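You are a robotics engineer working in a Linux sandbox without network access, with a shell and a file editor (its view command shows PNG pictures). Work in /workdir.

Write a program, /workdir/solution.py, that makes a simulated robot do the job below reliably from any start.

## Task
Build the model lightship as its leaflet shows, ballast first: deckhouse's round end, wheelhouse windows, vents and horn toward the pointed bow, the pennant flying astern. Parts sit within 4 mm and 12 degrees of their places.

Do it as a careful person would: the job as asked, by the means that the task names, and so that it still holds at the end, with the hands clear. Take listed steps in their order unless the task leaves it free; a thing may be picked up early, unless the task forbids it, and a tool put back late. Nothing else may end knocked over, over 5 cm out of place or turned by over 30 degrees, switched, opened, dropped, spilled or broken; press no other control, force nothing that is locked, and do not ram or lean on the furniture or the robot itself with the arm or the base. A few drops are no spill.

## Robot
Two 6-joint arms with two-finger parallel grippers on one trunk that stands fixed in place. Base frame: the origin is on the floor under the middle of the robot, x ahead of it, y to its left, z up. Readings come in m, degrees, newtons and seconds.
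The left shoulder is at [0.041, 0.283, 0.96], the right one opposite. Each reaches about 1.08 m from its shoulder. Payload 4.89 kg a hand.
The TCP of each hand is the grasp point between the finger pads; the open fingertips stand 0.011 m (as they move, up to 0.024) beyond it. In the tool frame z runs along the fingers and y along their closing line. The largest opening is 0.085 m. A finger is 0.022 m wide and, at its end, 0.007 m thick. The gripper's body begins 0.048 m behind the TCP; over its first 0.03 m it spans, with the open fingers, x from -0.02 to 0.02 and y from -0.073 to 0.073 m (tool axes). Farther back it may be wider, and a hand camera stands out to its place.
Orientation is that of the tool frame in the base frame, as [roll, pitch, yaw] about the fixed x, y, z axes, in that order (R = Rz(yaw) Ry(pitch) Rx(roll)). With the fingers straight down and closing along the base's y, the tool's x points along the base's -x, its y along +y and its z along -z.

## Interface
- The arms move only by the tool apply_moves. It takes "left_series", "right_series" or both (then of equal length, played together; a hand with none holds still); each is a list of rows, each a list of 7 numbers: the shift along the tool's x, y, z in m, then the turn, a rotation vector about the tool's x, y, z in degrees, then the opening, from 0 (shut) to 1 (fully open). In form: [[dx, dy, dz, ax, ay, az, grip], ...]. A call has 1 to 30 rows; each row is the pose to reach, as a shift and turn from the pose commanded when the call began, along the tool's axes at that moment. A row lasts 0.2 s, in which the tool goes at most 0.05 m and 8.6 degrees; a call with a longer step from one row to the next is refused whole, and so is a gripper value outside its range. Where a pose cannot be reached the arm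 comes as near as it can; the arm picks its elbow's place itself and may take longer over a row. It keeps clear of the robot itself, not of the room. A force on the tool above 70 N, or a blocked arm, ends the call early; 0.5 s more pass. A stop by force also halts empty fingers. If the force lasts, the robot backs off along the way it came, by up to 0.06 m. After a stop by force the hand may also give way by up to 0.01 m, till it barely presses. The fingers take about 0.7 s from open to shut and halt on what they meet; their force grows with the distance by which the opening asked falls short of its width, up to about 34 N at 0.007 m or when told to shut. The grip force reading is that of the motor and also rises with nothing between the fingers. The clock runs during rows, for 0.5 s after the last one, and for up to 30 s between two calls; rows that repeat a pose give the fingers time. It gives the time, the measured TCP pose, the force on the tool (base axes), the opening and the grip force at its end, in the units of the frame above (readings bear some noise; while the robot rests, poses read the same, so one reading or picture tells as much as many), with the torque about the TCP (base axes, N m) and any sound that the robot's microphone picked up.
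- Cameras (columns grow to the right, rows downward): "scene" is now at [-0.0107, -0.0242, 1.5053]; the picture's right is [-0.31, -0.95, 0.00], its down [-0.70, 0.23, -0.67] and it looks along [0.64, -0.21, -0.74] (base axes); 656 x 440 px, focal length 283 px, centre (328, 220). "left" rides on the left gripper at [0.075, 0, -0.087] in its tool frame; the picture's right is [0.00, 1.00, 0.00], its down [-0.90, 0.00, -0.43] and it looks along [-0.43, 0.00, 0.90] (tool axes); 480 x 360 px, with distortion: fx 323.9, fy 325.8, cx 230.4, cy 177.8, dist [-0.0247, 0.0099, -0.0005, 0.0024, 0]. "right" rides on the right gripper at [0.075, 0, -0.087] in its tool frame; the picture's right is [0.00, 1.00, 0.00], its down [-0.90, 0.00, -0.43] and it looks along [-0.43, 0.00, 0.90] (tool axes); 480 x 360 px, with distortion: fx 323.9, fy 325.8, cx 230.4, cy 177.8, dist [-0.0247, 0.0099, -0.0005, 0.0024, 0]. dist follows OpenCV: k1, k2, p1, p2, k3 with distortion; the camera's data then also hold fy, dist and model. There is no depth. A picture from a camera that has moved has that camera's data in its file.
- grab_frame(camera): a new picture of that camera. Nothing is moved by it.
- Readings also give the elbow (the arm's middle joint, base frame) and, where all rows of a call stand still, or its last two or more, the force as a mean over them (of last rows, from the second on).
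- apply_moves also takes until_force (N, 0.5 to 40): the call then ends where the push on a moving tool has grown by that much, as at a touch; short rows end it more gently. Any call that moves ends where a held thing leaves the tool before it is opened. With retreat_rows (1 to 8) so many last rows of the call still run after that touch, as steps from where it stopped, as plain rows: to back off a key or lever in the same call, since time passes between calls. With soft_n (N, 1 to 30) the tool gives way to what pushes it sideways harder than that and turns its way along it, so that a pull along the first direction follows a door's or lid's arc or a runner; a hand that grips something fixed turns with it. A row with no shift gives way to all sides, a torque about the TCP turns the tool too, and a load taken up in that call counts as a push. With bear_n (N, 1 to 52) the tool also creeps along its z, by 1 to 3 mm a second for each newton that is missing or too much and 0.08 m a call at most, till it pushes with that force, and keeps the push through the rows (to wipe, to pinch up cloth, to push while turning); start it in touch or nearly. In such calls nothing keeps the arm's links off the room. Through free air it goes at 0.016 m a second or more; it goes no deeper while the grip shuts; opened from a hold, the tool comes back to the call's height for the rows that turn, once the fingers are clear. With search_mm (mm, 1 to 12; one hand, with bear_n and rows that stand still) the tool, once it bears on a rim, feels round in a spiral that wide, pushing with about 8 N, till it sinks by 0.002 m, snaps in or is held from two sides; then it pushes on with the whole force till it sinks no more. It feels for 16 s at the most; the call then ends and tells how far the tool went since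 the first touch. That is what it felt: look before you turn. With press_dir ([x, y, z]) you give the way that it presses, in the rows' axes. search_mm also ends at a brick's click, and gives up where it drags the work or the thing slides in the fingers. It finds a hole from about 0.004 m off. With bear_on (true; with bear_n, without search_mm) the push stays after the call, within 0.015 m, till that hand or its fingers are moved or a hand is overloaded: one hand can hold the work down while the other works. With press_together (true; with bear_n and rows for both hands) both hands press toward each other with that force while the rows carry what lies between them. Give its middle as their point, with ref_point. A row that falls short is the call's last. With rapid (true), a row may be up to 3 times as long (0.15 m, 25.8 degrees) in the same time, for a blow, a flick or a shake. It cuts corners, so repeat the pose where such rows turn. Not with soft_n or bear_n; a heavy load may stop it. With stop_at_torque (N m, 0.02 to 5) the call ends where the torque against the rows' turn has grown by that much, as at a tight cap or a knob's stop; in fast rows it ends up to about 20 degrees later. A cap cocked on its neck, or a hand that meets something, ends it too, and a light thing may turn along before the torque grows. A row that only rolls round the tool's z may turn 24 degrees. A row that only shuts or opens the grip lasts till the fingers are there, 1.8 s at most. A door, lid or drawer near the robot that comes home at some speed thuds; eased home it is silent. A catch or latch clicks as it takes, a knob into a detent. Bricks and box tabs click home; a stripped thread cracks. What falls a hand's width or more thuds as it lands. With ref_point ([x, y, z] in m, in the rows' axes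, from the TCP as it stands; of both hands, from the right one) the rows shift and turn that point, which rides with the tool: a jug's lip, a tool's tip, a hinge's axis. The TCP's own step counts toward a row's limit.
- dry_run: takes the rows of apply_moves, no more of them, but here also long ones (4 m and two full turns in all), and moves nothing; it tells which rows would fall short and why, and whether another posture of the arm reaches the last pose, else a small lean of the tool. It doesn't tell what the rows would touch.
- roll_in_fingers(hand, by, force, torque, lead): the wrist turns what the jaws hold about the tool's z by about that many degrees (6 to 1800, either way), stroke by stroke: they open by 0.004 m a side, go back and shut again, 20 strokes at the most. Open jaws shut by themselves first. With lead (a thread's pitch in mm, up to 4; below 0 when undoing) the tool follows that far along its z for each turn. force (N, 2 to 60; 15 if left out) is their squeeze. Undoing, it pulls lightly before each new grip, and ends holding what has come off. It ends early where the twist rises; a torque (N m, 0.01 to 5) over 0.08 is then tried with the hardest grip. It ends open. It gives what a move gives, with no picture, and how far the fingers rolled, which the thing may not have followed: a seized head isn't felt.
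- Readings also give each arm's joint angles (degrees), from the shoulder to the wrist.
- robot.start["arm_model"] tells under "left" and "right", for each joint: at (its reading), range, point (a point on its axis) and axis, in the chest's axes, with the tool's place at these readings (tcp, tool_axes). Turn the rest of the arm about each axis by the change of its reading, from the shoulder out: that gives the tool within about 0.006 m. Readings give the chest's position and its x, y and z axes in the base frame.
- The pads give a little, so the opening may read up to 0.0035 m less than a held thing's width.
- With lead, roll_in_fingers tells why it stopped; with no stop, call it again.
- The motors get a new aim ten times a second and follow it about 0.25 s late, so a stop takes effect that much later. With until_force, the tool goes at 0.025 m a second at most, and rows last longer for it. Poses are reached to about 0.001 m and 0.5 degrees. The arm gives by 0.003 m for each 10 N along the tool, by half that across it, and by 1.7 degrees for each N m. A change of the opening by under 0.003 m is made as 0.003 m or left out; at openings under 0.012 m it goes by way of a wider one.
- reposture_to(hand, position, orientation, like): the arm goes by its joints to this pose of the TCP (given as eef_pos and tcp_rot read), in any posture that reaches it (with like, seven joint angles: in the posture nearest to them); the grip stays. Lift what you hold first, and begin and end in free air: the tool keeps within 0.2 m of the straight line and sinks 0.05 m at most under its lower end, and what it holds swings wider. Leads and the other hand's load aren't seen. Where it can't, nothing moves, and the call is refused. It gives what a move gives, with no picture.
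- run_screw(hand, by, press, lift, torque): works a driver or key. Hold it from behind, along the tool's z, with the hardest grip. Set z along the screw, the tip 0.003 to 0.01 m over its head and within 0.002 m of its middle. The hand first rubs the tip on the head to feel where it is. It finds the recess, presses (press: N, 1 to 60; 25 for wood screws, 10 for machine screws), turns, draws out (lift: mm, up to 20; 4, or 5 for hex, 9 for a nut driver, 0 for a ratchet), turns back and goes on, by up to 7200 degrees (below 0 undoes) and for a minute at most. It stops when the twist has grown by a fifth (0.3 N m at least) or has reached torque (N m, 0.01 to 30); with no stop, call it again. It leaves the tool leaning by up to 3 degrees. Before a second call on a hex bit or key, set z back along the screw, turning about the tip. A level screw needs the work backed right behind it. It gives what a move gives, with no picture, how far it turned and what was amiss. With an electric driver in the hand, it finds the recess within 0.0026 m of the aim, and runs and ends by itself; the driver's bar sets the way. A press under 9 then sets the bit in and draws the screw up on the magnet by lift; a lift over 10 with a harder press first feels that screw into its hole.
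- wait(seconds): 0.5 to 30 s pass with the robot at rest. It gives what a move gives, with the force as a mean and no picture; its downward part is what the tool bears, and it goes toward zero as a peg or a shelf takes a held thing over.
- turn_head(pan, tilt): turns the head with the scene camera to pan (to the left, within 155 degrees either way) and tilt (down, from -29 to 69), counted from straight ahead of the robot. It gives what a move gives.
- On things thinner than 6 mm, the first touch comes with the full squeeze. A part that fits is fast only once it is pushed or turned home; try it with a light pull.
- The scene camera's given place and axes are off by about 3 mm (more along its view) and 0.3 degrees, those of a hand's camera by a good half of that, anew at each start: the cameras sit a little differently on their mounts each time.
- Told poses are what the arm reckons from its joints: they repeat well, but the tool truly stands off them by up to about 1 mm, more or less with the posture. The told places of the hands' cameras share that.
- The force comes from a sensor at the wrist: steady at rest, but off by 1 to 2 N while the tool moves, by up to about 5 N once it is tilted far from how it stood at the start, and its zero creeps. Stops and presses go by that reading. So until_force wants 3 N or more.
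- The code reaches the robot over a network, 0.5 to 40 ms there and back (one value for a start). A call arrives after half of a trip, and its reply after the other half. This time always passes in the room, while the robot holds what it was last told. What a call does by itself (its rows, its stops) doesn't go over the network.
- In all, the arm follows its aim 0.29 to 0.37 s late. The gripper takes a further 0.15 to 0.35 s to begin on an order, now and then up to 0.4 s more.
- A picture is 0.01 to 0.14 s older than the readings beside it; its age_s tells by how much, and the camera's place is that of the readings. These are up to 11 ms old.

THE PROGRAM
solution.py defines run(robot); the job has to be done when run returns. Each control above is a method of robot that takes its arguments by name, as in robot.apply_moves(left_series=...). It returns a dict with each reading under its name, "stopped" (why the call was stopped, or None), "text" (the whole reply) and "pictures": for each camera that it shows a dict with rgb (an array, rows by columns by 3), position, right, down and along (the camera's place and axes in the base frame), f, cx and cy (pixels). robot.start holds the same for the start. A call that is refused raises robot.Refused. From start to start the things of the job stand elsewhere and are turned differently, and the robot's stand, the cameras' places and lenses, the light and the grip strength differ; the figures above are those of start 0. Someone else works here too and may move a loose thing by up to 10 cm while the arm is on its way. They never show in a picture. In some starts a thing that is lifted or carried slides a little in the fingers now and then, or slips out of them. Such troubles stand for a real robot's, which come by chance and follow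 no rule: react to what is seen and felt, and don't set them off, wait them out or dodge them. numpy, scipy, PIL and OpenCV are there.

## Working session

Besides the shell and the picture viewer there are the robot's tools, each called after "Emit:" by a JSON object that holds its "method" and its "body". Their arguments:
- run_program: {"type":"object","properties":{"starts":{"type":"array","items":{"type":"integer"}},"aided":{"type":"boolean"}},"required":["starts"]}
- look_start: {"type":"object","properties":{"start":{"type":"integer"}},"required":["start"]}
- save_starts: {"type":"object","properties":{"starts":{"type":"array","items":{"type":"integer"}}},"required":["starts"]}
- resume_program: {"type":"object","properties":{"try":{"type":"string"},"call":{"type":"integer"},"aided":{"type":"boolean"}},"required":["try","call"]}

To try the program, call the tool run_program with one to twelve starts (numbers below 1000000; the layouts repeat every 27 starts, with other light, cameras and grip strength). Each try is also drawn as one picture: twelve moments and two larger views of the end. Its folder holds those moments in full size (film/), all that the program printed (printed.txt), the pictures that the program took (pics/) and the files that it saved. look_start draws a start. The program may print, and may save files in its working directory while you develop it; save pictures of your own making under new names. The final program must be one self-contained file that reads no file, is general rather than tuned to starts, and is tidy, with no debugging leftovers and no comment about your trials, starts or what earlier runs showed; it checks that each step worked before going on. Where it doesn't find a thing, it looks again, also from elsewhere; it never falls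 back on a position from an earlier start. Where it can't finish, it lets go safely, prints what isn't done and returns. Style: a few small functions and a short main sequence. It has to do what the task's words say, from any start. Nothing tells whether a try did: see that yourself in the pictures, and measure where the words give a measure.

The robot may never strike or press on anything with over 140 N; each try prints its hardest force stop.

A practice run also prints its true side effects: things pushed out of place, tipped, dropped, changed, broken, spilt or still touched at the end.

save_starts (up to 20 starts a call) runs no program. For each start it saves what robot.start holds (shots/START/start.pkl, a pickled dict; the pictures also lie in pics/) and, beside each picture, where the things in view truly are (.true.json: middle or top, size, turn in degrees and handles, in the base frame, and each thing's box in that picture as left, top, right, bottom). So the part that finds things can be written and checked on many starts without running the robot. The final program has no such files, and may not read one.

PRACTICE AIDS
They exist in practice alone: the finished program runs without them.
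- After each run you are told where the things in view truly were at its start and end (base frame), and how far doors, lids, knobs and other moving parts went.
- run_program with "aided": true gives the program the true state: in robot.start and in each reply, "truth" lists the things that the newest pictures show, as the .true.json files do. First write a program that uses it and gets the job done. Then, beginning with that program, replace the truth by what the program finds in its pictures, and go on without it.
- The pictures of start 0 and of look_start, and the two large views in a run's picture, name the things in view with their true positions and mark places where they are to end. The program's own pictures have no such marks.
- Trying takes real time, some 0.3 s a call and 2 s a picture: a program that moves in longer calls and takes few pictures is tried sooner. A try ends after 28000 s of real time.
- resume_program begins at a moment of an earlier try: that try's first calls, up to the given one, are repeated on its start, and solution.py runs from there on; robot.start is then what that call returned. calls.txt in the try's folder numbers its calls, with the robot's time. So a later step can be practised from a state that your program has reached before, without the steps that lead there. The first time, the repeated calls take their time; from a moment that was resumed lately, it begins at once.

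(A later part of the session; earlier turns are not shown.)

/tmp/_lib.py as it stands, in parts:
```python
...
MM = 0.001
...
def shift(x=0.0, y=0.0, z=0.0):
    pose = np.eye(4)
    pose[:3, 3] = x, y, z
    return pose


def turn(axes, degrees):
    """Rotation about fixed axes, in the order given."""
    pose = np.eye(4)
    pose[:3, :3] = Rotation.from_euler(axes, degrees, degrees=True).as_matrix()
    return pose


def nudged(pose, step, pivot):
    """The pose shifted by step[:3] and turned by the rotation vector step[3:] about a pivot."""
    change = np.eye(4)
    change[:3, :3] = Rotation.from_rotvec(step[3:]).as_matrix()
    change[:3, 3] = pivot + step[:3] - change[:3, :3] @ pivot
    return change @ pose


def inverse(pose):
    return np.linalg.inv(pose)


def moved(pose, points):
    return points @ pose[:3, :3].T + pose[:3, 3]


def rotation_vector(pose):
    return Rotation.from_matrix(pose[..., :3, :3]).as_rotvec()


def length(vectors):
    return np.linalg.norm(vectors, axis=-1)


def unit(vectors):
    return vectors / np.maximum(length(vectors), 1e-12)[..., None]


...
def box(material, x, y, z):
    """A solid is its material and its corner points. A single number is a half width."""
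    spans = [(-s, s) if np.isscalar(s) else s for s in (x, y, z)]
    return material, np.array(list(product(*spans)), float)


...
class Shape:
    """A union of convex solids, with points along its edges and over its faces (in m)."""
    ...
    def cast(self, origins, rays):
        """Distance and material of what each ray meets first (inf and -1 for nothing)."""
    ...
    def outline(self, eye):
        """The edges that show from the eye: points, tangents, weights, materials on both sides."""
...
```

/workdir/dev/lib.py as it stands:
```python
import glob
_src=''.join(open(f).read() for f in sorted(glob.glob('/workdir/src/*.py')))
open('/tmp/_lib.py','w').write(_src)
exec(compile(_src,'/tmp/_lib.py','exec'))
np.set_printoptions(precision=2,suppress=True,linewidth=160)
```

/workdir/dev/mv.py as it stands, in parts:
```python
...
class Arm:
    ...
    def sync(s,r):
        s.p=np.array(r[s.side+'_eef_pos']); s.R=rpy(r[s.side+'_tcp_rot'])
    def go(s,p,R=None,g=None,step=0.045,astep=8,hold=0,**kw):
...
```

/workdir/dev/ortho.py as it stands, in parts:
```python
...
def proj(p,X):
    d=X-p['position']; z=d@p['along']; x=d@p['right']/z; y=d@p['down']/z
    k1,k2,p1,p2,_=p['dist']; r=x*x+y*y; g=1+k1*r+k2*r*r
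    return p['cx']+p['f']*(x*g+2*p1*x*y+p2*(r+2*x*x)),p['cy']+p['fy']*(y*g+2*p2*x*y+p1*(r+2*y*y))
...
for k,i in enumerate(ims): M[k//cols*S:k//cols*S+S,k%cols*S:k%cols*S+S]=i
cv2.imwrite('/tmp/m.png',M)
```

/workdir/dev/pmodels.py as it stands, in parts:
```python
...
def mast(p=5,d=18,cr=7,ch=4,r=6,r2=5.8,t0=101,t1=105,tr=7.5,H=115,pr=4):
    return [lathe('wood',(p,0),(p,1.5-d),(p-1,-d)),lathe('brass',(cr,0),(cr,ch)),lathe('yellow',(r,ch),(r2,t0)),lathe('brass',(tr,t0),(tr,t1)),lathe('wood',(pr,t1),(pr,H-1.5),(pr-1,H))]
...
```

Emit:
{"method": "run_program", "body": {"starts": [0,4,5,6], "aided": true}}

```text
start 0: the program ran to its end; ended at 235 s after 179 calls; force stops 0; side effects: none; picture: runs/010_start0/film.png
truly, at the start (base frame, m): ballast block middle [0.992, 0.238, 0.762], turned 5.0 degrees; deckhouse middle [0.813, -0.523, 0.76], turned -102.0 degrees; blue pennant middle [0.67, 0.151, 0.783], turned -54.0 degrees; skylight middle [0.752, 0.172, 0.762], turned 57.0 degrees; mast middle [0.725, 0.287, 0.814], turned -94.0 degrees; lifeboat middle [0.75, 0.029, 0.754], turned -102.0 degrees; cowl vent middle [0.624, -0.069, 0.77], turned 10.0 degrees; ship funnel middle [0.882, -0.46, 0.782], turned 153.0 degrees; cowl vent middle [0.623, -0.33, 0.77], turned 115.0 degrees; wheelhouse middle [0.643, -0.19, 0.763], turned -4.0 degrees; mast middle [0.676, -0.461, 0.815], turned -94.0 degrees; fog horn middle [0.717, -0.388, 0.753], turned 151.0 degrees; windlass middle [0.75, -0.395, 0.765], turned -61.0 degrees; masthead lantern middle [0.907, 0.228, 0.764], turned -147.0 degrees; masthead lantern middle [0.956, 0.184, 0.764], turned 155.0 degrees
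truly, at the end (base frame, m): ballast block middle [0.992, 0.238, 0.762], turned 5.0 degrees; deckhouse middle [0.813, -0.523, 0.76], turned -102.0 degrees; blue pennant middle [0.67, 0.151, 0.783], turned -54.0 degrees; skylight middle [0.752, 0.172, 0.762], turned 57.0 degrees; mast middle [0.725, 0.287, 0.814], turned -94.0 degrees; lifeboat middle [0.75, 0.029, 0.754], turned -102.0 degrees; cowl vent middle [0.624, -0.069, 0.77], turned 10.0 degrees; ship funnel middle [0.882, -0.46, 0.782], turned 153.0 degrees; cowl vent middle [0.623, -0.33, 0.77], turned 115.0 degrees; wheelhouse middle [0.643, -0.19, 0.763], turned -4.0 degrees; mast middle [0.676, -0.461, 0.815], turned -94.0 degrees; fog horn middle [0.717, -0.388, 0.753], turned 151.0 degrees; windlass middle [0.75, -0.395, 0.765], turned -61.0 degrees; masthead lantern middle [0.907, 0.228, 0.764], turned -147.0 degrees; masthead lantern middle [0.956, 0.184, 0.764], turned 155.0 degrees
skip hull -4.0 80
skip ballast block 0 80
skip ballast block -60 58
skip ballast block 60 58
skip masthead lantern 0 80
skip masthead lantern 0 80
skip masthead lantern 60 58
skip ship funnel 0 80

start 4: the program ran to its end; ended at 256 s after 197 calls; force stops 0; side effects: none; picture: runs/010_start4/film.png
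truly, at the start (base frame, m): ballast block middle [0.581, 0.323, 0.762], turned -25.0 degrees; deckhouse middle [0.847, -0.344, 0.761], turned -85.0 degrees; blue pennant middle [0.586, 0.121, 0.777], turned 116.0 degrees; skylight middle [0.619, 0.223, 0.762], turned -179.0 degrees; mast middle [0.652, 0.34, 0.814], turned -85.0 degrees; lifeboat middle [0.624, 0.022, 0.762], turned 112.0 degrees; cowl vent middle [0.705, -0.002, 0.77], turned -180.0 degrees; ship funnel middle [0.786, -0.414, 0.782], turned 13.0 degrees; cowl vent middle [0.663, -0.38, 0.753], turned -84.0 degrees; wheelhouse middle [0.945, -0.356, 0.77], turned 46.0 degrees; mast middle [0.712, -0.407, 0.815], turned -85.0 degrees; fog horn middle [0.652, -0.27, 0.756], turned 5.0 degrees; windlass middle [0.601, -0.12, 0.758], turned 80.0 degrees; masthead lantern middle [0.881, 0.321, 0.764], turned 30.0 degrees; masthead lantern middle [0.694, 0.269, 0.764], turned 108.0 degrees; lightship hull middle [0.801, -0.019, 0.791], turned -85.0 degrees
truly, at the end (base frame, m): ballast block middle [0.581, 0.323, 0.762], turned -25.0 degrees; deckhouse middle [0.847, -0.344, 0.761], turned -85.0 degrees; blue pennant middle [0.586, 0.121, 0.777], turned 116.0 degrees; skylight middle [0.619, 0.223, 0.762], turned -179.0 degrees; mast middle [0.652, 0.34, 0.814], turned -85.0 degrees; lifeboat middle [0.624, 0.022, 0.762], turned 112.0 degrees; ship funnel middle [0.786, -0.414, 0.782], turned 13.0 degrees; cowl vent middle [0.663, -0.38, 0.753], turned -84.0 degrees; wheelhouse middle [0.945, -0.356, 0.77], turned 46.0 degrees; mast middle [0.712, -0.407, 0.815], turned -85.0 degrees; fog horn middle [0.652, -0.27, 0.756], turned 5.0 degrees; windlass middle [0.601, -0.12, 0.758], turned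 80.0 degrees; masthead lantern middle [0.881, 0.321, 0.764], turned 30.0 degrees; masthead lantern middle [0.694, 0.269, 0.764], turned 108.0 degrees
skip masthead lantern 0 80
skip wheelhouse 0 80

start 5: the program ran to its end; ended at 260 s after 200 calls; force stops 0; side effects: none; picture: runs/010_start5/film.png
truly, at the start (base frame, m): ballast block middle [0.866, 0.367, 0.762], turned -62.0 degrees; deckhouse middle [0.779, -0.303, 0.761], turned 121.0 degrees; blue pennant middle [0.674, 0.386, 0.783], turned -91.0 degrees; skylight middle [0.5, 0.443, 0.756], turned 113.0 degrees; mast middle [0.593, 0.443, 0.814], turned -84.0 degrees; lifeboat middle [0.649, 0.298, 0.754], turned -72.0 degrees; cowl vent middle [0.556, 0.073, 0.77], turned -19.0 degrees; ship funnel middle [0.735, -0.188, 0.782], turned 110.0 degrees; cowl vent middle [0.532, 0.128, 0.764], turned -74.0 degrees; wheelhouse middle [0.872, -0.249, 0.77], turned 143.0 degrees; mast middle [0.669, -0.303, 0.815], turned -84.0 degrees; fog horn middle [0.791, -0.158, 0.756], turned 60.0 degrees; windlass middle [0.627, -0.187, 0.764], turned -10.0 degrees; masthead lantern middle [0.864, 0.461, 0.764], turned -52.0 degrees; masthead lantern middle [0.529, 0.342, 0.764], turned 65.0 degrees; lightship hull middle [0.75, 0.087, 0.791], turned -84.0 degrees
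truly, at the end (base frame, m): ballast block middle [0.866, 0.367, 0.762], turned -62.0 degrees; deckhouse middle [0.779, -0.303, 0.761], turned 121.0 degrees; blue pennant middle [0.674, 0.386, 0.783], turned -91.0 degrees; skylight middle [0.5, 0.443, 0.756], turned 113.0 degrees; mast middle [0.593, 0.443, 0.814], turned -84.0 degrees; lifeboat middle [0.649, 0.298, 0.754], turned -72.0 degrees; cowl vent middle [0.556, 0.073, 0.77], turned -19.0 degrees; ship funnel middle [0.735, -0.188, 0.782], turned 110.0 degrees; cowl vent middle [0.532, 0.128, 0.764], turned -74.0 degrees; wheelhouse middle [0.872, -0.249, 0.77], turned 143.0 degrees; mast middle [0.669, -0.303, 0.815], turned -84.0 degrees; fog horn middle [0.791, -0.158, 0.756], turned 60.0 degrees; windlass middle [0.627, -0.187, 0.764], turned -10.0 degrees; masthead lantern middle [0.864, 0.461, 0.764], turned -52.0 degrees; masthead lantern middle [0.529, 0.342, 0.764], turned 65.0 degrees
skip wheelhouse 0 80

start 6: the program ran to its end; ended at 253 s after 197 calls; force stops 0; side effects: none; picture: runs/010_start6/film.png
truly, at the start (base frame, m): ballast block middle [0.768, 0.334, 0.762], turned -12.0 degrees; deckhouse middle [0.901, -0.32, 0.761], turned 71.0 degrees; blue pennant middle [0.567, 0.413, 0.783], turned 1.0 degrees; skylight middle [0.737, -0.005, 0.76], turned -162.0 degrees; mast middle [0.654, 0.431, 0.814], turned -84.0 degrees; lifeboat middle [0.619, 0.077, 0.762], turned -47.0 degrees; cowl vent middle [0.724, 0.093, 0.77], turned 149.0 degrees; ship funnel middle [0.68, -0.315, 0.782], turned 102.0 degrees; cowl vent middle [0.782, -0.254, 0.771], turned -141.0 degrees; wheelhouse middle [0.801, -0.301, 0.77], turned 89.0 degrees; mast middle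 [0.739, -0.314, 0.815], turned -84.0 degrees; fog horn middle [0.679, -0.207, 0.756], turned -9.0 degrees; windlass middle [0.66, -0.034, 0.764], turned -108.0 degrees; masthead lantern middle [0.697, 0.364, 0.764], turned -155.0 degrees; masthead lantern middle [0.875, 0.387, 0.764], turned -9.0 degrees; lightship hull middle [0.815, 0.077, 0.791], turned -84.0 degrees
truly, at the end (base frame, m): ballast block middle [0.768, 0.334, 0.762], turned -12.0 degrees; deckhouse middle [0.901, -0.32, 0.761], turned 71.0 degrees; blue pennant middle [0.567, 0.412, 0.783], turned 1.0 degrees; skylight middle [0.737, -0.005, 0.76], turned -162.0 degrees; mast middle [0.654, 0.431, 0.814], turned -84.0 degrees; lifeboat middle [0.619, 0.077, 0.762], turned -47.0 degrees; cowl vent middle [0.724, 0.093, 0.77], turned 149.0 degrees; ship funnel middle [0.679, -0.315, 0.782], turned 102.0 degrees; cowl vent middle [0.781, -0.254, 0.771], turned -141.0 degrees; wheelhouse middle [0.801, -0.301, 0.77], turned 89.0 degrees; mast middle [0.739, -0.314, 0.815], turned -78.0 degrees; fog horn middle [0.679, -0.207, 0.756], turned -9.0 degrees; windlass middle [0.66, -0.034, 0.764], turned -108.0 degrees; masthead lantern middle [0.697, 0.364, 0.764], turned -155.0 degrees; masthead lantern middle [0.875, 0.387, 0.764], turned -9.0 degrees
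skip hull 6.0 80
skip deckhouse 0 80
```

```bash
cd /workdir; cp solution.py dev/collect.py
cat > /tmp/o.py <<'E'
import sys,pickle; sys.path.insert(0,'dev')
from lib import *
def proj(p,X):
    d=X-p['position']; z=d@p['along']; x=d@p['right']/z; y=d@p['down']/z
    k1,k2,p1,p2,_=p['dist']; r=x*x+y*y; g=1+k1*r+k2*r*r
    return p['cx']+p['f']*(x*g+2*p1*x*y+p2*(r+2*x*x)),p['cy']+p['fy']*(y*g+2*p2*x*y+p1*(r+2*y*y))
D=pickle.load(open('runs/010_start5/data.pkl','rb')); H=D['H']
def ortho(tag,z,X,Y,k):
    xs=np.arange(-X,X,1/k); ys=np.arange(Y[1],Y[0],-1/k); G=np.stack(list(np.meshgrid(xs,ys))+[np.full((len(ys),len(xs)),z)],-1)/1000
    G=moved(H,G); acc=0;W=1e-9
    for v in D['views']:
        if v['tag']!=tag: continue
        u,vv=proj(v['pic'],G); im=cv2.remap(v['pic']['rgb'][...,::-1].copy(),u.astype('f4'),vv.astype('f4'),cv2.INTER_CUBIC)
        w=((u>2)&(u<477)&(vv>2)&(vv<357)&((vv<222)|(abs(u-232)<95)))*np.exp(-((u-232)**2+(vv-150)**2)/(60 if tag=='survey' else 200)**2)
        acc=acc+im*w[...,None]; W=W+w
    im=(acc/W[...,None]).astype('u1'); st=10 if tag=='hull' else 50
    for x in range(-X,X,st):
        for y in range(Y[0],Y[1],st): cv2.circle(im,(int((x+X)*k),int((Y[1]-y)*k)),1,(255,255,0),-1)
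        if x%20==0 or st==50: cv2.putText(im,str(x),(int((x+X)*k)-10,12),0,.4,(0,255,255))
    for y in range(Y[0],Y[1],st): cv2.putText(im,str(y),(0,int((Y[1]-y)*k)+4),0,.4,(0,255,255))
    return im
a=ortho('hull',829,220,(-60,60),4); b=ortho('survey',766,550,(-300,300),1.6)
cv2.imwrite('/tmp/m.png',np.vstack([a,b]))
E
python3 /tmp/o.py
```

```text
(no output)
```

View /tmp/m.png

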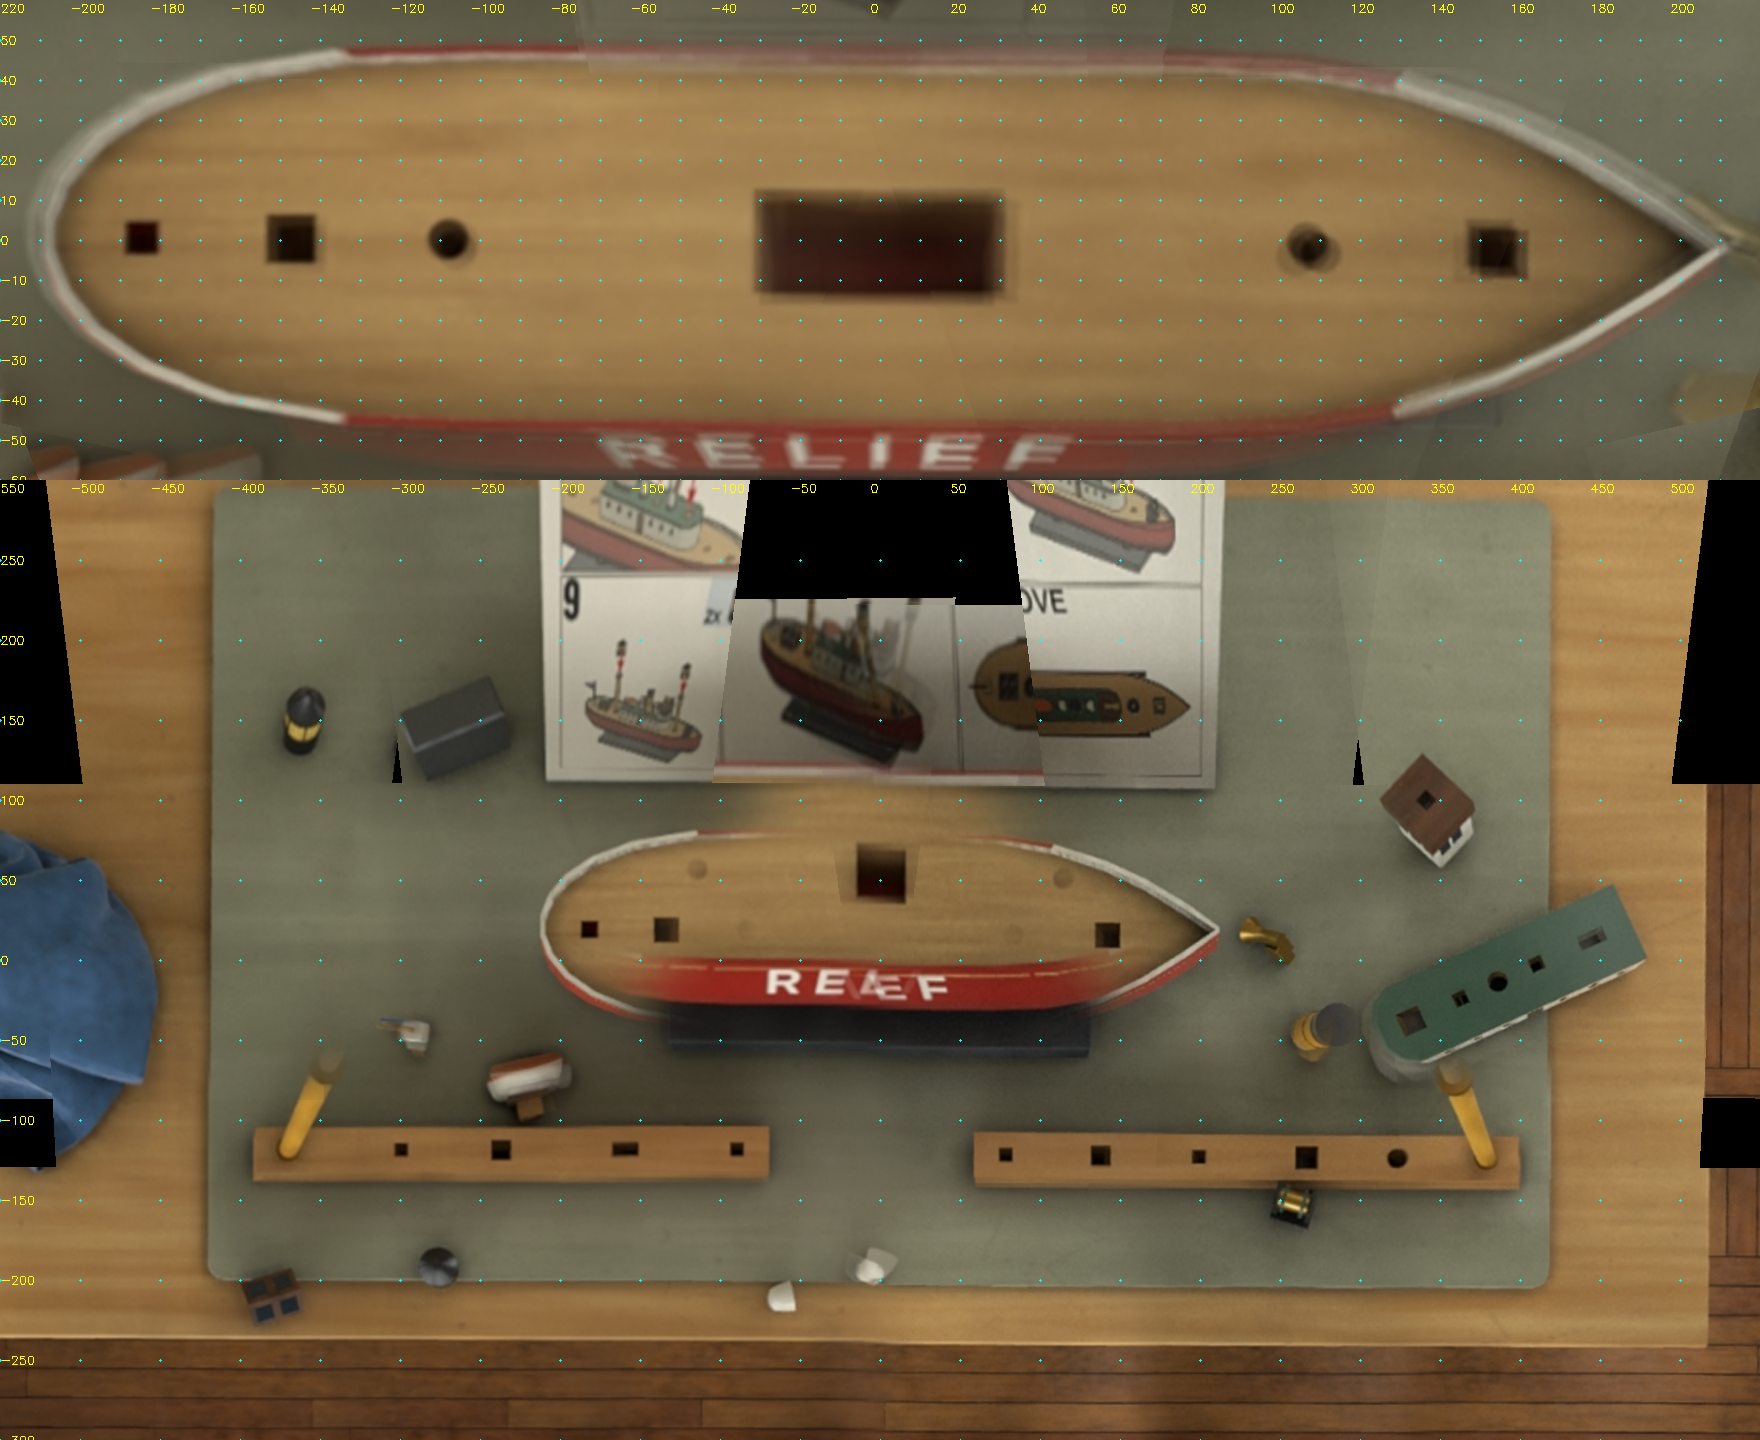

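```bash
cd /workdir
cat > src/d_vision.py <<'E'
# ---------------------------------------------------------------- pictures

class View:
    """A picture with its camera, and the fingers that stand in it."""

    def __init__(self, picture, correction=np.eye(4), fingers=()):
        self.image = cv2.GaussianBlur(picture['rgb'].astype(np.float32), (0, 0), 0.7)
        self.pose = shift(*picture['position'])
        self.pose[:3, :3] = Rotation.from_matrix(
            np.column_stack([picture['right'], picture['down'], picture['along']])).as_matrix()
        self.pose = self.pose @ correction
        self.eye, self.fingers = self.pose[:3, 3], list(fingers)
        self.focal = np.array([picture['f'], picture.get('fy', picture['f'])])
        self.centre = np.array([picture['cx'], picture['cy']])
        self.distortion = picture.get('dist', np.zeros(5))[:4]
        self.size = np.array(self.image.shape[1::-1])

    def local(self, points):
        return (points - self.eye) @ self.pose[:3, :3]

    def project(self, points):
        local = self.local(points)
        flat = local[..., :2] / np.maximum(local[..., 2:], 0.01)
        k1, k2, p1, p2 = self.distortion
        square = np.sum(flat ** 2, -1, keepdims=True)
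        bent = flat * (1 + k1 * square + k2 * square ** 2 + 2 * (flat @ [[p2], [p1]])) + square * (p2, p1)
        return bent * self.focal + self.centre

    def shows(self, points, others=()):
        """Which points are in the picture and not behind a finger or another thing."""
        pixels = self.project(points)
        inside = np.all((pixels > 4) & (pixels < self.size - 5), -1)
        return inside & ~hidden(self.eye, points, self.fingers + list(others))


def hidden(eye, points, things):
    """Which points lie behind one of the things, given as (shape, pose)."""
    rays, distance = unit(points - eye), length(points - eye)
    blocked = np.zeros(len(points), bool)
    for shape, pose in things:
        near = length(np.cross(rays, moved(pose, shape.middle) - eye)) < shape.radius
        if near.any():
            met, _ = shape.cast(moved(inverse(pose), eye), rays[near] @ pose[:3, :3])
            blocked[near] |= met < distance[near] - 1.5 * MM
    return blocked


def sample(image, pixels):
    pixels = pixels.astype(np.float32)
    return cv2.remap(image, pixels[..., 0], pixels[..., 1], cv2.INTER_LINEAR, borderMode=cv2.BORDER_REPLICATE)


# ---------------------------------------------------------------- measuring by edges

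class Edges:
    """A model's edges in one view, with the steps in colour that lie across each of them."""

    def __init__(self, view, shape, pose, reach, others):
        points, tangents, weights, _ = shape.outline(moved(inverse(pose), view.eye))
        keep = view.shows(moved(pose, points), others)
        self.view, self.points, self.weights = view, points[keep], weights[keep]
        self.start = view.project(moved(pose, self.points))
        along = unit(view.project(moved(pose, self.points + 0.1 * MM * tangents[keep])) - self.start)
        self.normals = along[:, ::-1] * (1, -1)
        if not keep.any():
            return
        self.pixel = np.median(view.local(moved(pose, self.points))[:, 2]) / view.focal[0]
        half = int(2 * reach / self.pixel) + 6
        steps = np.arange(-half, half + 1) / 2
        line = self.start[:, None] + steps[:, None] * self.normals[:, None]
        colours = sum(sample(view.image, line + k * along[:, None]) for k in (-1, 0, 1)) / 3
        slope = length(colours[:, 4:] - colours[:, :-4])
        before, here, after = slope[:, :-2], slope[:, 1:-1], slope[:, 2:]
        peak = (here > before) & (here >= after)
        self.offsets = steps[3:-3] + peak * (after - before) / np.maximum(8 * here - 4 * (before + after), 1e-6)
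        contrast = here / (colours[:, 3:-3].mean(2) + 40)
        self.strengths = peak * contrast ** 2 / (contrast ** 2 + 0.15 ** 2) * (1 + np.minimum(contrast, 1)) / 2

    def match(self, pose, spread):
        """How far each edge lies from the steps near it (pixels), and how well they back it."""
        at = np.sum((self.view.project(moved(pose, self.points)) - self.start) * self.normals, 1)
        gaps = self.offsets - at[:, None]
        shares = self.strengths * np.exp(-0.5 * (gaps / max(spread / self.pixel, 0.8)) ** 2)
        total = shares.sum(1) + 0.1
        return (shares * gaps).sum(1) / (total - 0.1 + 1e-9), 1 - 0.1 / total

    def rates(self, pose, pivot):
        """How many pixels each edge moves across itself for a shift or turn of the model."""
        points = moved(pose, self.points)
        local = self.view.local(points)
        depthwise = -np.sum(self.normals * local[:, :2], 1, keepdims=True) / local[:, 2:]
        rate = np.hstack([self.normals, depthwise]) * self.view.focal[0] / local[:, 2:] @ self.view.pose[:3, :3].T
        return np.hstack([rate, np.cross(points - pivot, rate)])


def fit(shape, pose, views, slack, others=(), spreads=(2, 1, 0.5, 0.3), frame=np.eye(4)):
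    """Moves a model onto the edges in the views; returns its pose and the share of edges found.

    slack tells how far it may be off the given pose: mm along and degrees about the frame's axes.
    """
    first, axes = pose, np.kron(np.eye(2), frame[:3, :3])
    stiffness = axes @ np.diag((np.array(slack) * np.repeat([MM, np.pi / 180], 3)) ** -2.0) @ axes.T
    for spread in np.array(spreads) * MM:
        seen = [e for e in (Edges(view, shape, pose, 2.5 * spread, others) for view in views) if len(e.points)]
        for _ in range(6):
            pivot = moved(pose, shape.middle)
            drift = np.append(pivot - moved(first, shape.middle), rotation_vector(pose @ inverse(first)))
            normal, pull, found, total = stiffness.copy(), -stiffness @ drift, 0, 1e-9
            for edges in seen:
                gaps, backing = edges.match(pose, spread)
                rates = edges.rates(pose, pivot)
                weighted = rates.T * edges.weights * backing
                normal, pull = normal + weighted @ rates, pull + weighted @ gaps
                found, total = found + edges.weights @ backing, total + edges.weights.sum()
            pose = nudged(pose, np.linalg.solve(normal, pull), pivot)
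    return pose, found / total


E
cat >> dev/lib.py <<'E'
def overlay(view,items,S=320,r=None,at=None,flip=False,text=''):
    shape,pose=items[0]
    c=moved(pose,shape.middle) if at is None else at
    uv=view.project(c); r=r or shape.radius*1.15*view.focal[0]/view.local(c)[2]; k=S/2/r
    s=-1 if flip else 1
    M=np.array([[s*k,0,S/2-s*k*uv[0]],[0,s*k,S/2-s*k*uv[1]]])
    im=cv2.warpAffine(np.clip(255*(view.image[...,::-1]/255)**0.75,0,255).astype('u1'),M,(S,S),flags=cv2.INTER_CUBIC)
    for (shape,pose),col in zip(items,[(0,255,0),(255,0,255),(255,255,0)]+[(0,255,255)]*30):
        p,t,w,m=shape.outline(moved(inverse(pose),view.eye)); P=moved(pose,p)
        if not len(P): continue
        ok=view.shows(P)
        for q,ww in zip(view.project(P)[ok]@M[:,:2].T+M[:,2],w[ok]):
            x,y=int(round(q[0])),int(round(q[1]))
            if 0<=x<S-1 and 0<=y<S-1: im[y:y+1+(S>300),x:x+1+(S>300)]=col
    cv2.putText(im,text,(3,12),0,0.42,(0,255,255),1)
    return im
def sheet(ims,cols=6,path='/tmp/m.png'):
    S=ims[0].shape[0]; M=np.zeros((S*((len(ims)+cols-1)//cols),S*cols,3),np.uint8)
    for k,i in enumerate(ims): M[k//cols*S:k//cols*S+S,k%cols*S:k%cols*S+S]=i
    cv2.imwrite(path,M)
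def tcp_of(r,side):
    return shift(*r[side+'_eef_pos'])@turn('xyz',r[side+'_tcp_rot'])
def fit_params(make,params,obs,sigma,rounds=5,slack=(3,3,3,5,5,5),spreads=(1,0.7,0.5,0.4,0.3,0.3,0.3,0.3),spacing=1.5,prior=None):
    """obs: list of [pose,views,others,slack]; joint GN over params with poses eliminated"""
    names=list(params); p=np.array([params[n] for n in names],float); p0=p.copy()
    for it in range(rounds):
        sp=spreads[it]*MM
        shape=Shape(make(**dict(zip(names,p))),spacing)
        alts=[]
        for k in range(len(p)):
            q=p.copy(); q[k]+=0.05; alts.append(make(**dict(zip(names,q))))
        base=make(**dict(zip(names,p))); V=np.vstack([s[1] for s in base])*MM; dV=np.array([(np.vstack([s[1] for s in a])*MM-V)/0.05 for a in alts])
        # displacement field of edge samples via segment end points
        segs=[];off=0
        for s in base:
            h=ConvexHull(s[1]*MM)
            for f,c in np.ndindex(h.neighbors.shape):
                nn=h.equations[[f,h.neighbors[f,c]],:3]
                if f<h.neighbors[f,c] and nn[0]@nn[1]<0.9999:
                    i,j=np.delete(h.simplices[f],c); cnt=int(np.ceil(length(h.points[j]-h.points[i])/(spacing*MM)))
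                    segs+=[(off+i,off+j,(a+.5)/cnt) for a in range(cnt)]
            off+=len(s[1])
        segs=np.array(segs); I=segs[:,0].astype(int);J=segs[:,1].astype(int);A=segs[:,2:]
        dE=dV[:,I]*(1-A)+dV[:,J]*A
        from scipy.spatial import cKDTree
        tree=cKDTree(shape.edge)
        N=np.eye(len(p))/sigma**2; g=(p0-p)/sigma**2; sc=[]
        for o in obs:
            if len(o)<5: o.append(o[0].copy())
            o[0],s_=fit(shape,o[0],o[1],o[3],o[2],spreads=(sp/MM*2,sp/MM)); sc.append(s_)
            n=np.zeros((6+len(p),)*2); b=np.zeros(6+len(p)); piv=moved(o[0],shape.middle)
            st=(np.array(o[3])*np.repeat([MM,np.pi/180],3))**-2.0
            n[:6,:6]+=np.diag(st); b[:6]-=st*np.append(piv-moved(o[4],shape.middle),rotation_vector(o[0]@inverse(o[4])))
            for v in o[1]:
                e=Edges(v,shape,o[0],2.5*sp,o[2])
                if not len(e.points): continue
                gaps,bk=e.match(o[0],sp); r=e.rates(o[0],piv); idx=tree.query(e.points)[1]
                Jp=np.einsum('kij,ij->ik',dE[:,idx]@o[0][:3,:3].T,r[:,:3]); Jf=np.hstack([r,Jp]); w=Jf.T*e.weights*bk
                n+=w@Jf; b+=w@gaps
            K=n[6:,:6]@np.linalg.inv(n[:6,:6]); N+=n[6:,6:]-K@n[:6,6:]; g+=b[6:]-K@b[:6]
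        p=p+np.linalg.solve(N,g)
    return dict(zip(names,p.round(2).tolist())),np.sqrt(np.diag(np.linalg.inv(N))),np.array(sc)
E
cat > /tmp/f.py <<'E'
import sys,pickle; sys.path.insert(0,'dev')
from lib import *
def pads(y0=42.6,y1=43.9,y2=49.5,tip=11,top=-26.5,X=11,r=6):
    o=[(s*X,top) for s in(1,-1)]+[(s*(X-r+r*np.cos(a)),tip-r+r*np.sin(a)) for s in(1,-1) for a in np.radians([0,22.5,45,67.5,90])]
    return [(m,np.array([(x,s*y,z) for x,z in o for y in ys])) for s in(1,-1) for m,ys in(('black',(y0,y1)),('pad',(y1,y2)))]
if __name__=='__main__':
  S=Shape(pads()); ims=[]
  for st in (0,1,3):
    d=pickle.load(open(f'shots/{st}/start.pkl','rb'))
    for side in('left',):
        v=View(d['pictures'][side]); T=tcp_of(d,side)
        P,s=fit(S,T,[v],(2,2,2,.2,.2,.2),spreads=(3,2,1,.5,.3)); print((inverse(T)@P)[:3,3]*1000,s)
        for sg in(1,-1): ims.append(overlay(v,[(S,P)],480,80,moved(P,np.array([0,sg*.046,-.012]))))
  sheet(ims,3)
E
python3 /tmp/f.py
```

```text
[-1.48 -0.74  2.25] 0.7442084692458044
[0.5  0.51 1.41] 0.7738138570549087
[ 0.59  0.05 -3.62] 0.7994609748717599
```

View /tmp/m.png

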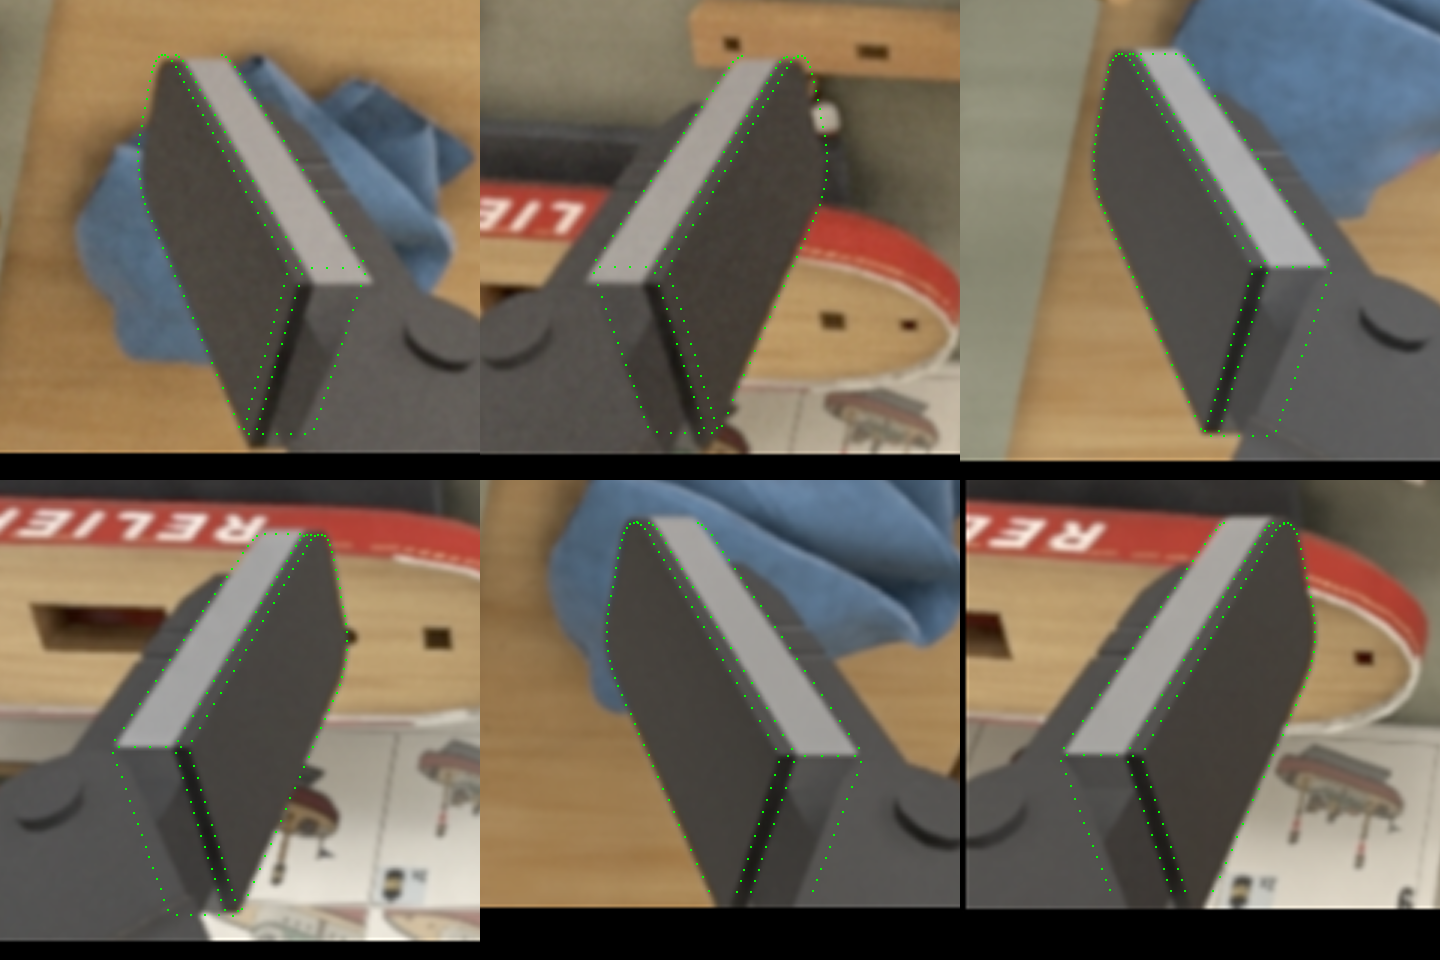

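```bash
cd /workdir; cat > /tmp/f2.py <<'E'
import sys,pickle; sys.path.insert(0,'dev')
from lib import *
def pads(y0=42.6,y1=44.3,y2=49.5,tip=11,top=-26.5,X=11,r=5,X0=11):
    def o(X): return [(s*X,top) for s in(1,-1)]+[(s*(X-r+r*np.cos(a)),tip-r+r*np.sin(a)) for s in(1,-1) for a in np.radians([0,30,60,90])]
    return [(m,np.array([(x,s*y,z) for x,z in o(X_) for y in ys])) for s in(1,-1) for m,ys,X_ in(('black',(y0,y1),X0),('pad',(y1,y2),X))]
link=Shape([box('black',(-12,8),(s*45,s*80),(-50,-26.6)) for s in(1,-1)],5)
P=dict(y0=42.6,y1=44.3,y2=49.5,tip=11,top=-26.5,X=11,r=5,X0=11)
for rep in range(2):
  S=Shape(pads(**P)); obs=[]; Ts=[]
  for st in list(range(29))+[54]:
    d=pickle.load(open(f'shots/{st}/start.pkl','rb'))
    for side in('left','right'):
        v=View(d['pictures'][side]); T=tcp_of(d,side)
        res=[fit(S,T@shift(x*MM,0,z*MM),[v],(4,4,4,.2,.2,.2),spreads=(2,1,.4)) for x in(-1.5,1.5) for z in(-2,2)]
        p,s=max(res,key=lambda r:r[1]); obs.append([p,[v],[(link,p)],(3,3,3,.2,.2,.2),T]); Ts.append(T)
  P,sd,sc=fit_params(pads,P,obs,2.0,4,spreads=(.5,.4,.3,.3))
  off=np.array([np.append((inverse(T)@o[0])[:3,3]*1000,np.degrees(rotation_vector(inverse(T)@o[0]))) for T,o in zip(Ts,obs)])
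  print(P,sd,np.sort(sc)[:8],sc.mean()); print('left',off[::2].mean(0),off[::2].std(0),'right',off[1::2].mean(0),off[1::2].std(0))
S=Shape(pads(**P))
sheet([overlay(o[1][0],[(S,o[0])],400,75,moved(o[0],np.array([0,.046,-.012]))) for o in [obs[i] for i in np.argsort(sc)[[0,1,2,30]]]],4)
E
time python3 /tmp/f2.py
```

```text
{'y0': 42.53, 'y1': 44.05, 'y2': 49.11, 'tip': 11.5, 'top': -25.8, 'X': 10.94, 'r': 4.78, 'X0': 10.91} [0.21 0.21 0.24 0.59 0.46 0.06 0.07 0.05] [0.82 0.83 0.83 0.83 0.84 0.84 0.84 0.84] 0.8539109820529791
left [-0.02  0.34 -0.75  0.07  0.05  0.08] [1.33 1.01 1.77 0.13 0.12 0.14] right [ 0.24 -0.44  0.84  0.03  0.05  0.07] [1.01 1.1  1.83 0.12 0.15 0.11]
{'y0': 42.54, 'y1': 44.06, 'y2': 49.13, 'tip': 11.57, 'top': -25.75, 'X': 10.94, 'r': 4.79, 'X0': 10.91} [0.21 0.21 0.24 0.59 0.46 0.06 0.07 0.05] [0.82 0.83 0.83 0.83 0.84 0.84 0.84 0.84] 0.8540295687530122
left [-0.04  0.34 -0.79  0.07  0.05  0.08] [1.33 1.01 1.77 0.13 0.12 0.14] right [ 0.21 -0.44  0.8   0.03  0.04  0.07] [1.01 1.1  1.83 0.12 0.15 0.11]
real	0m26.856s
user	0m25.409s
sys	0m0.232s
```

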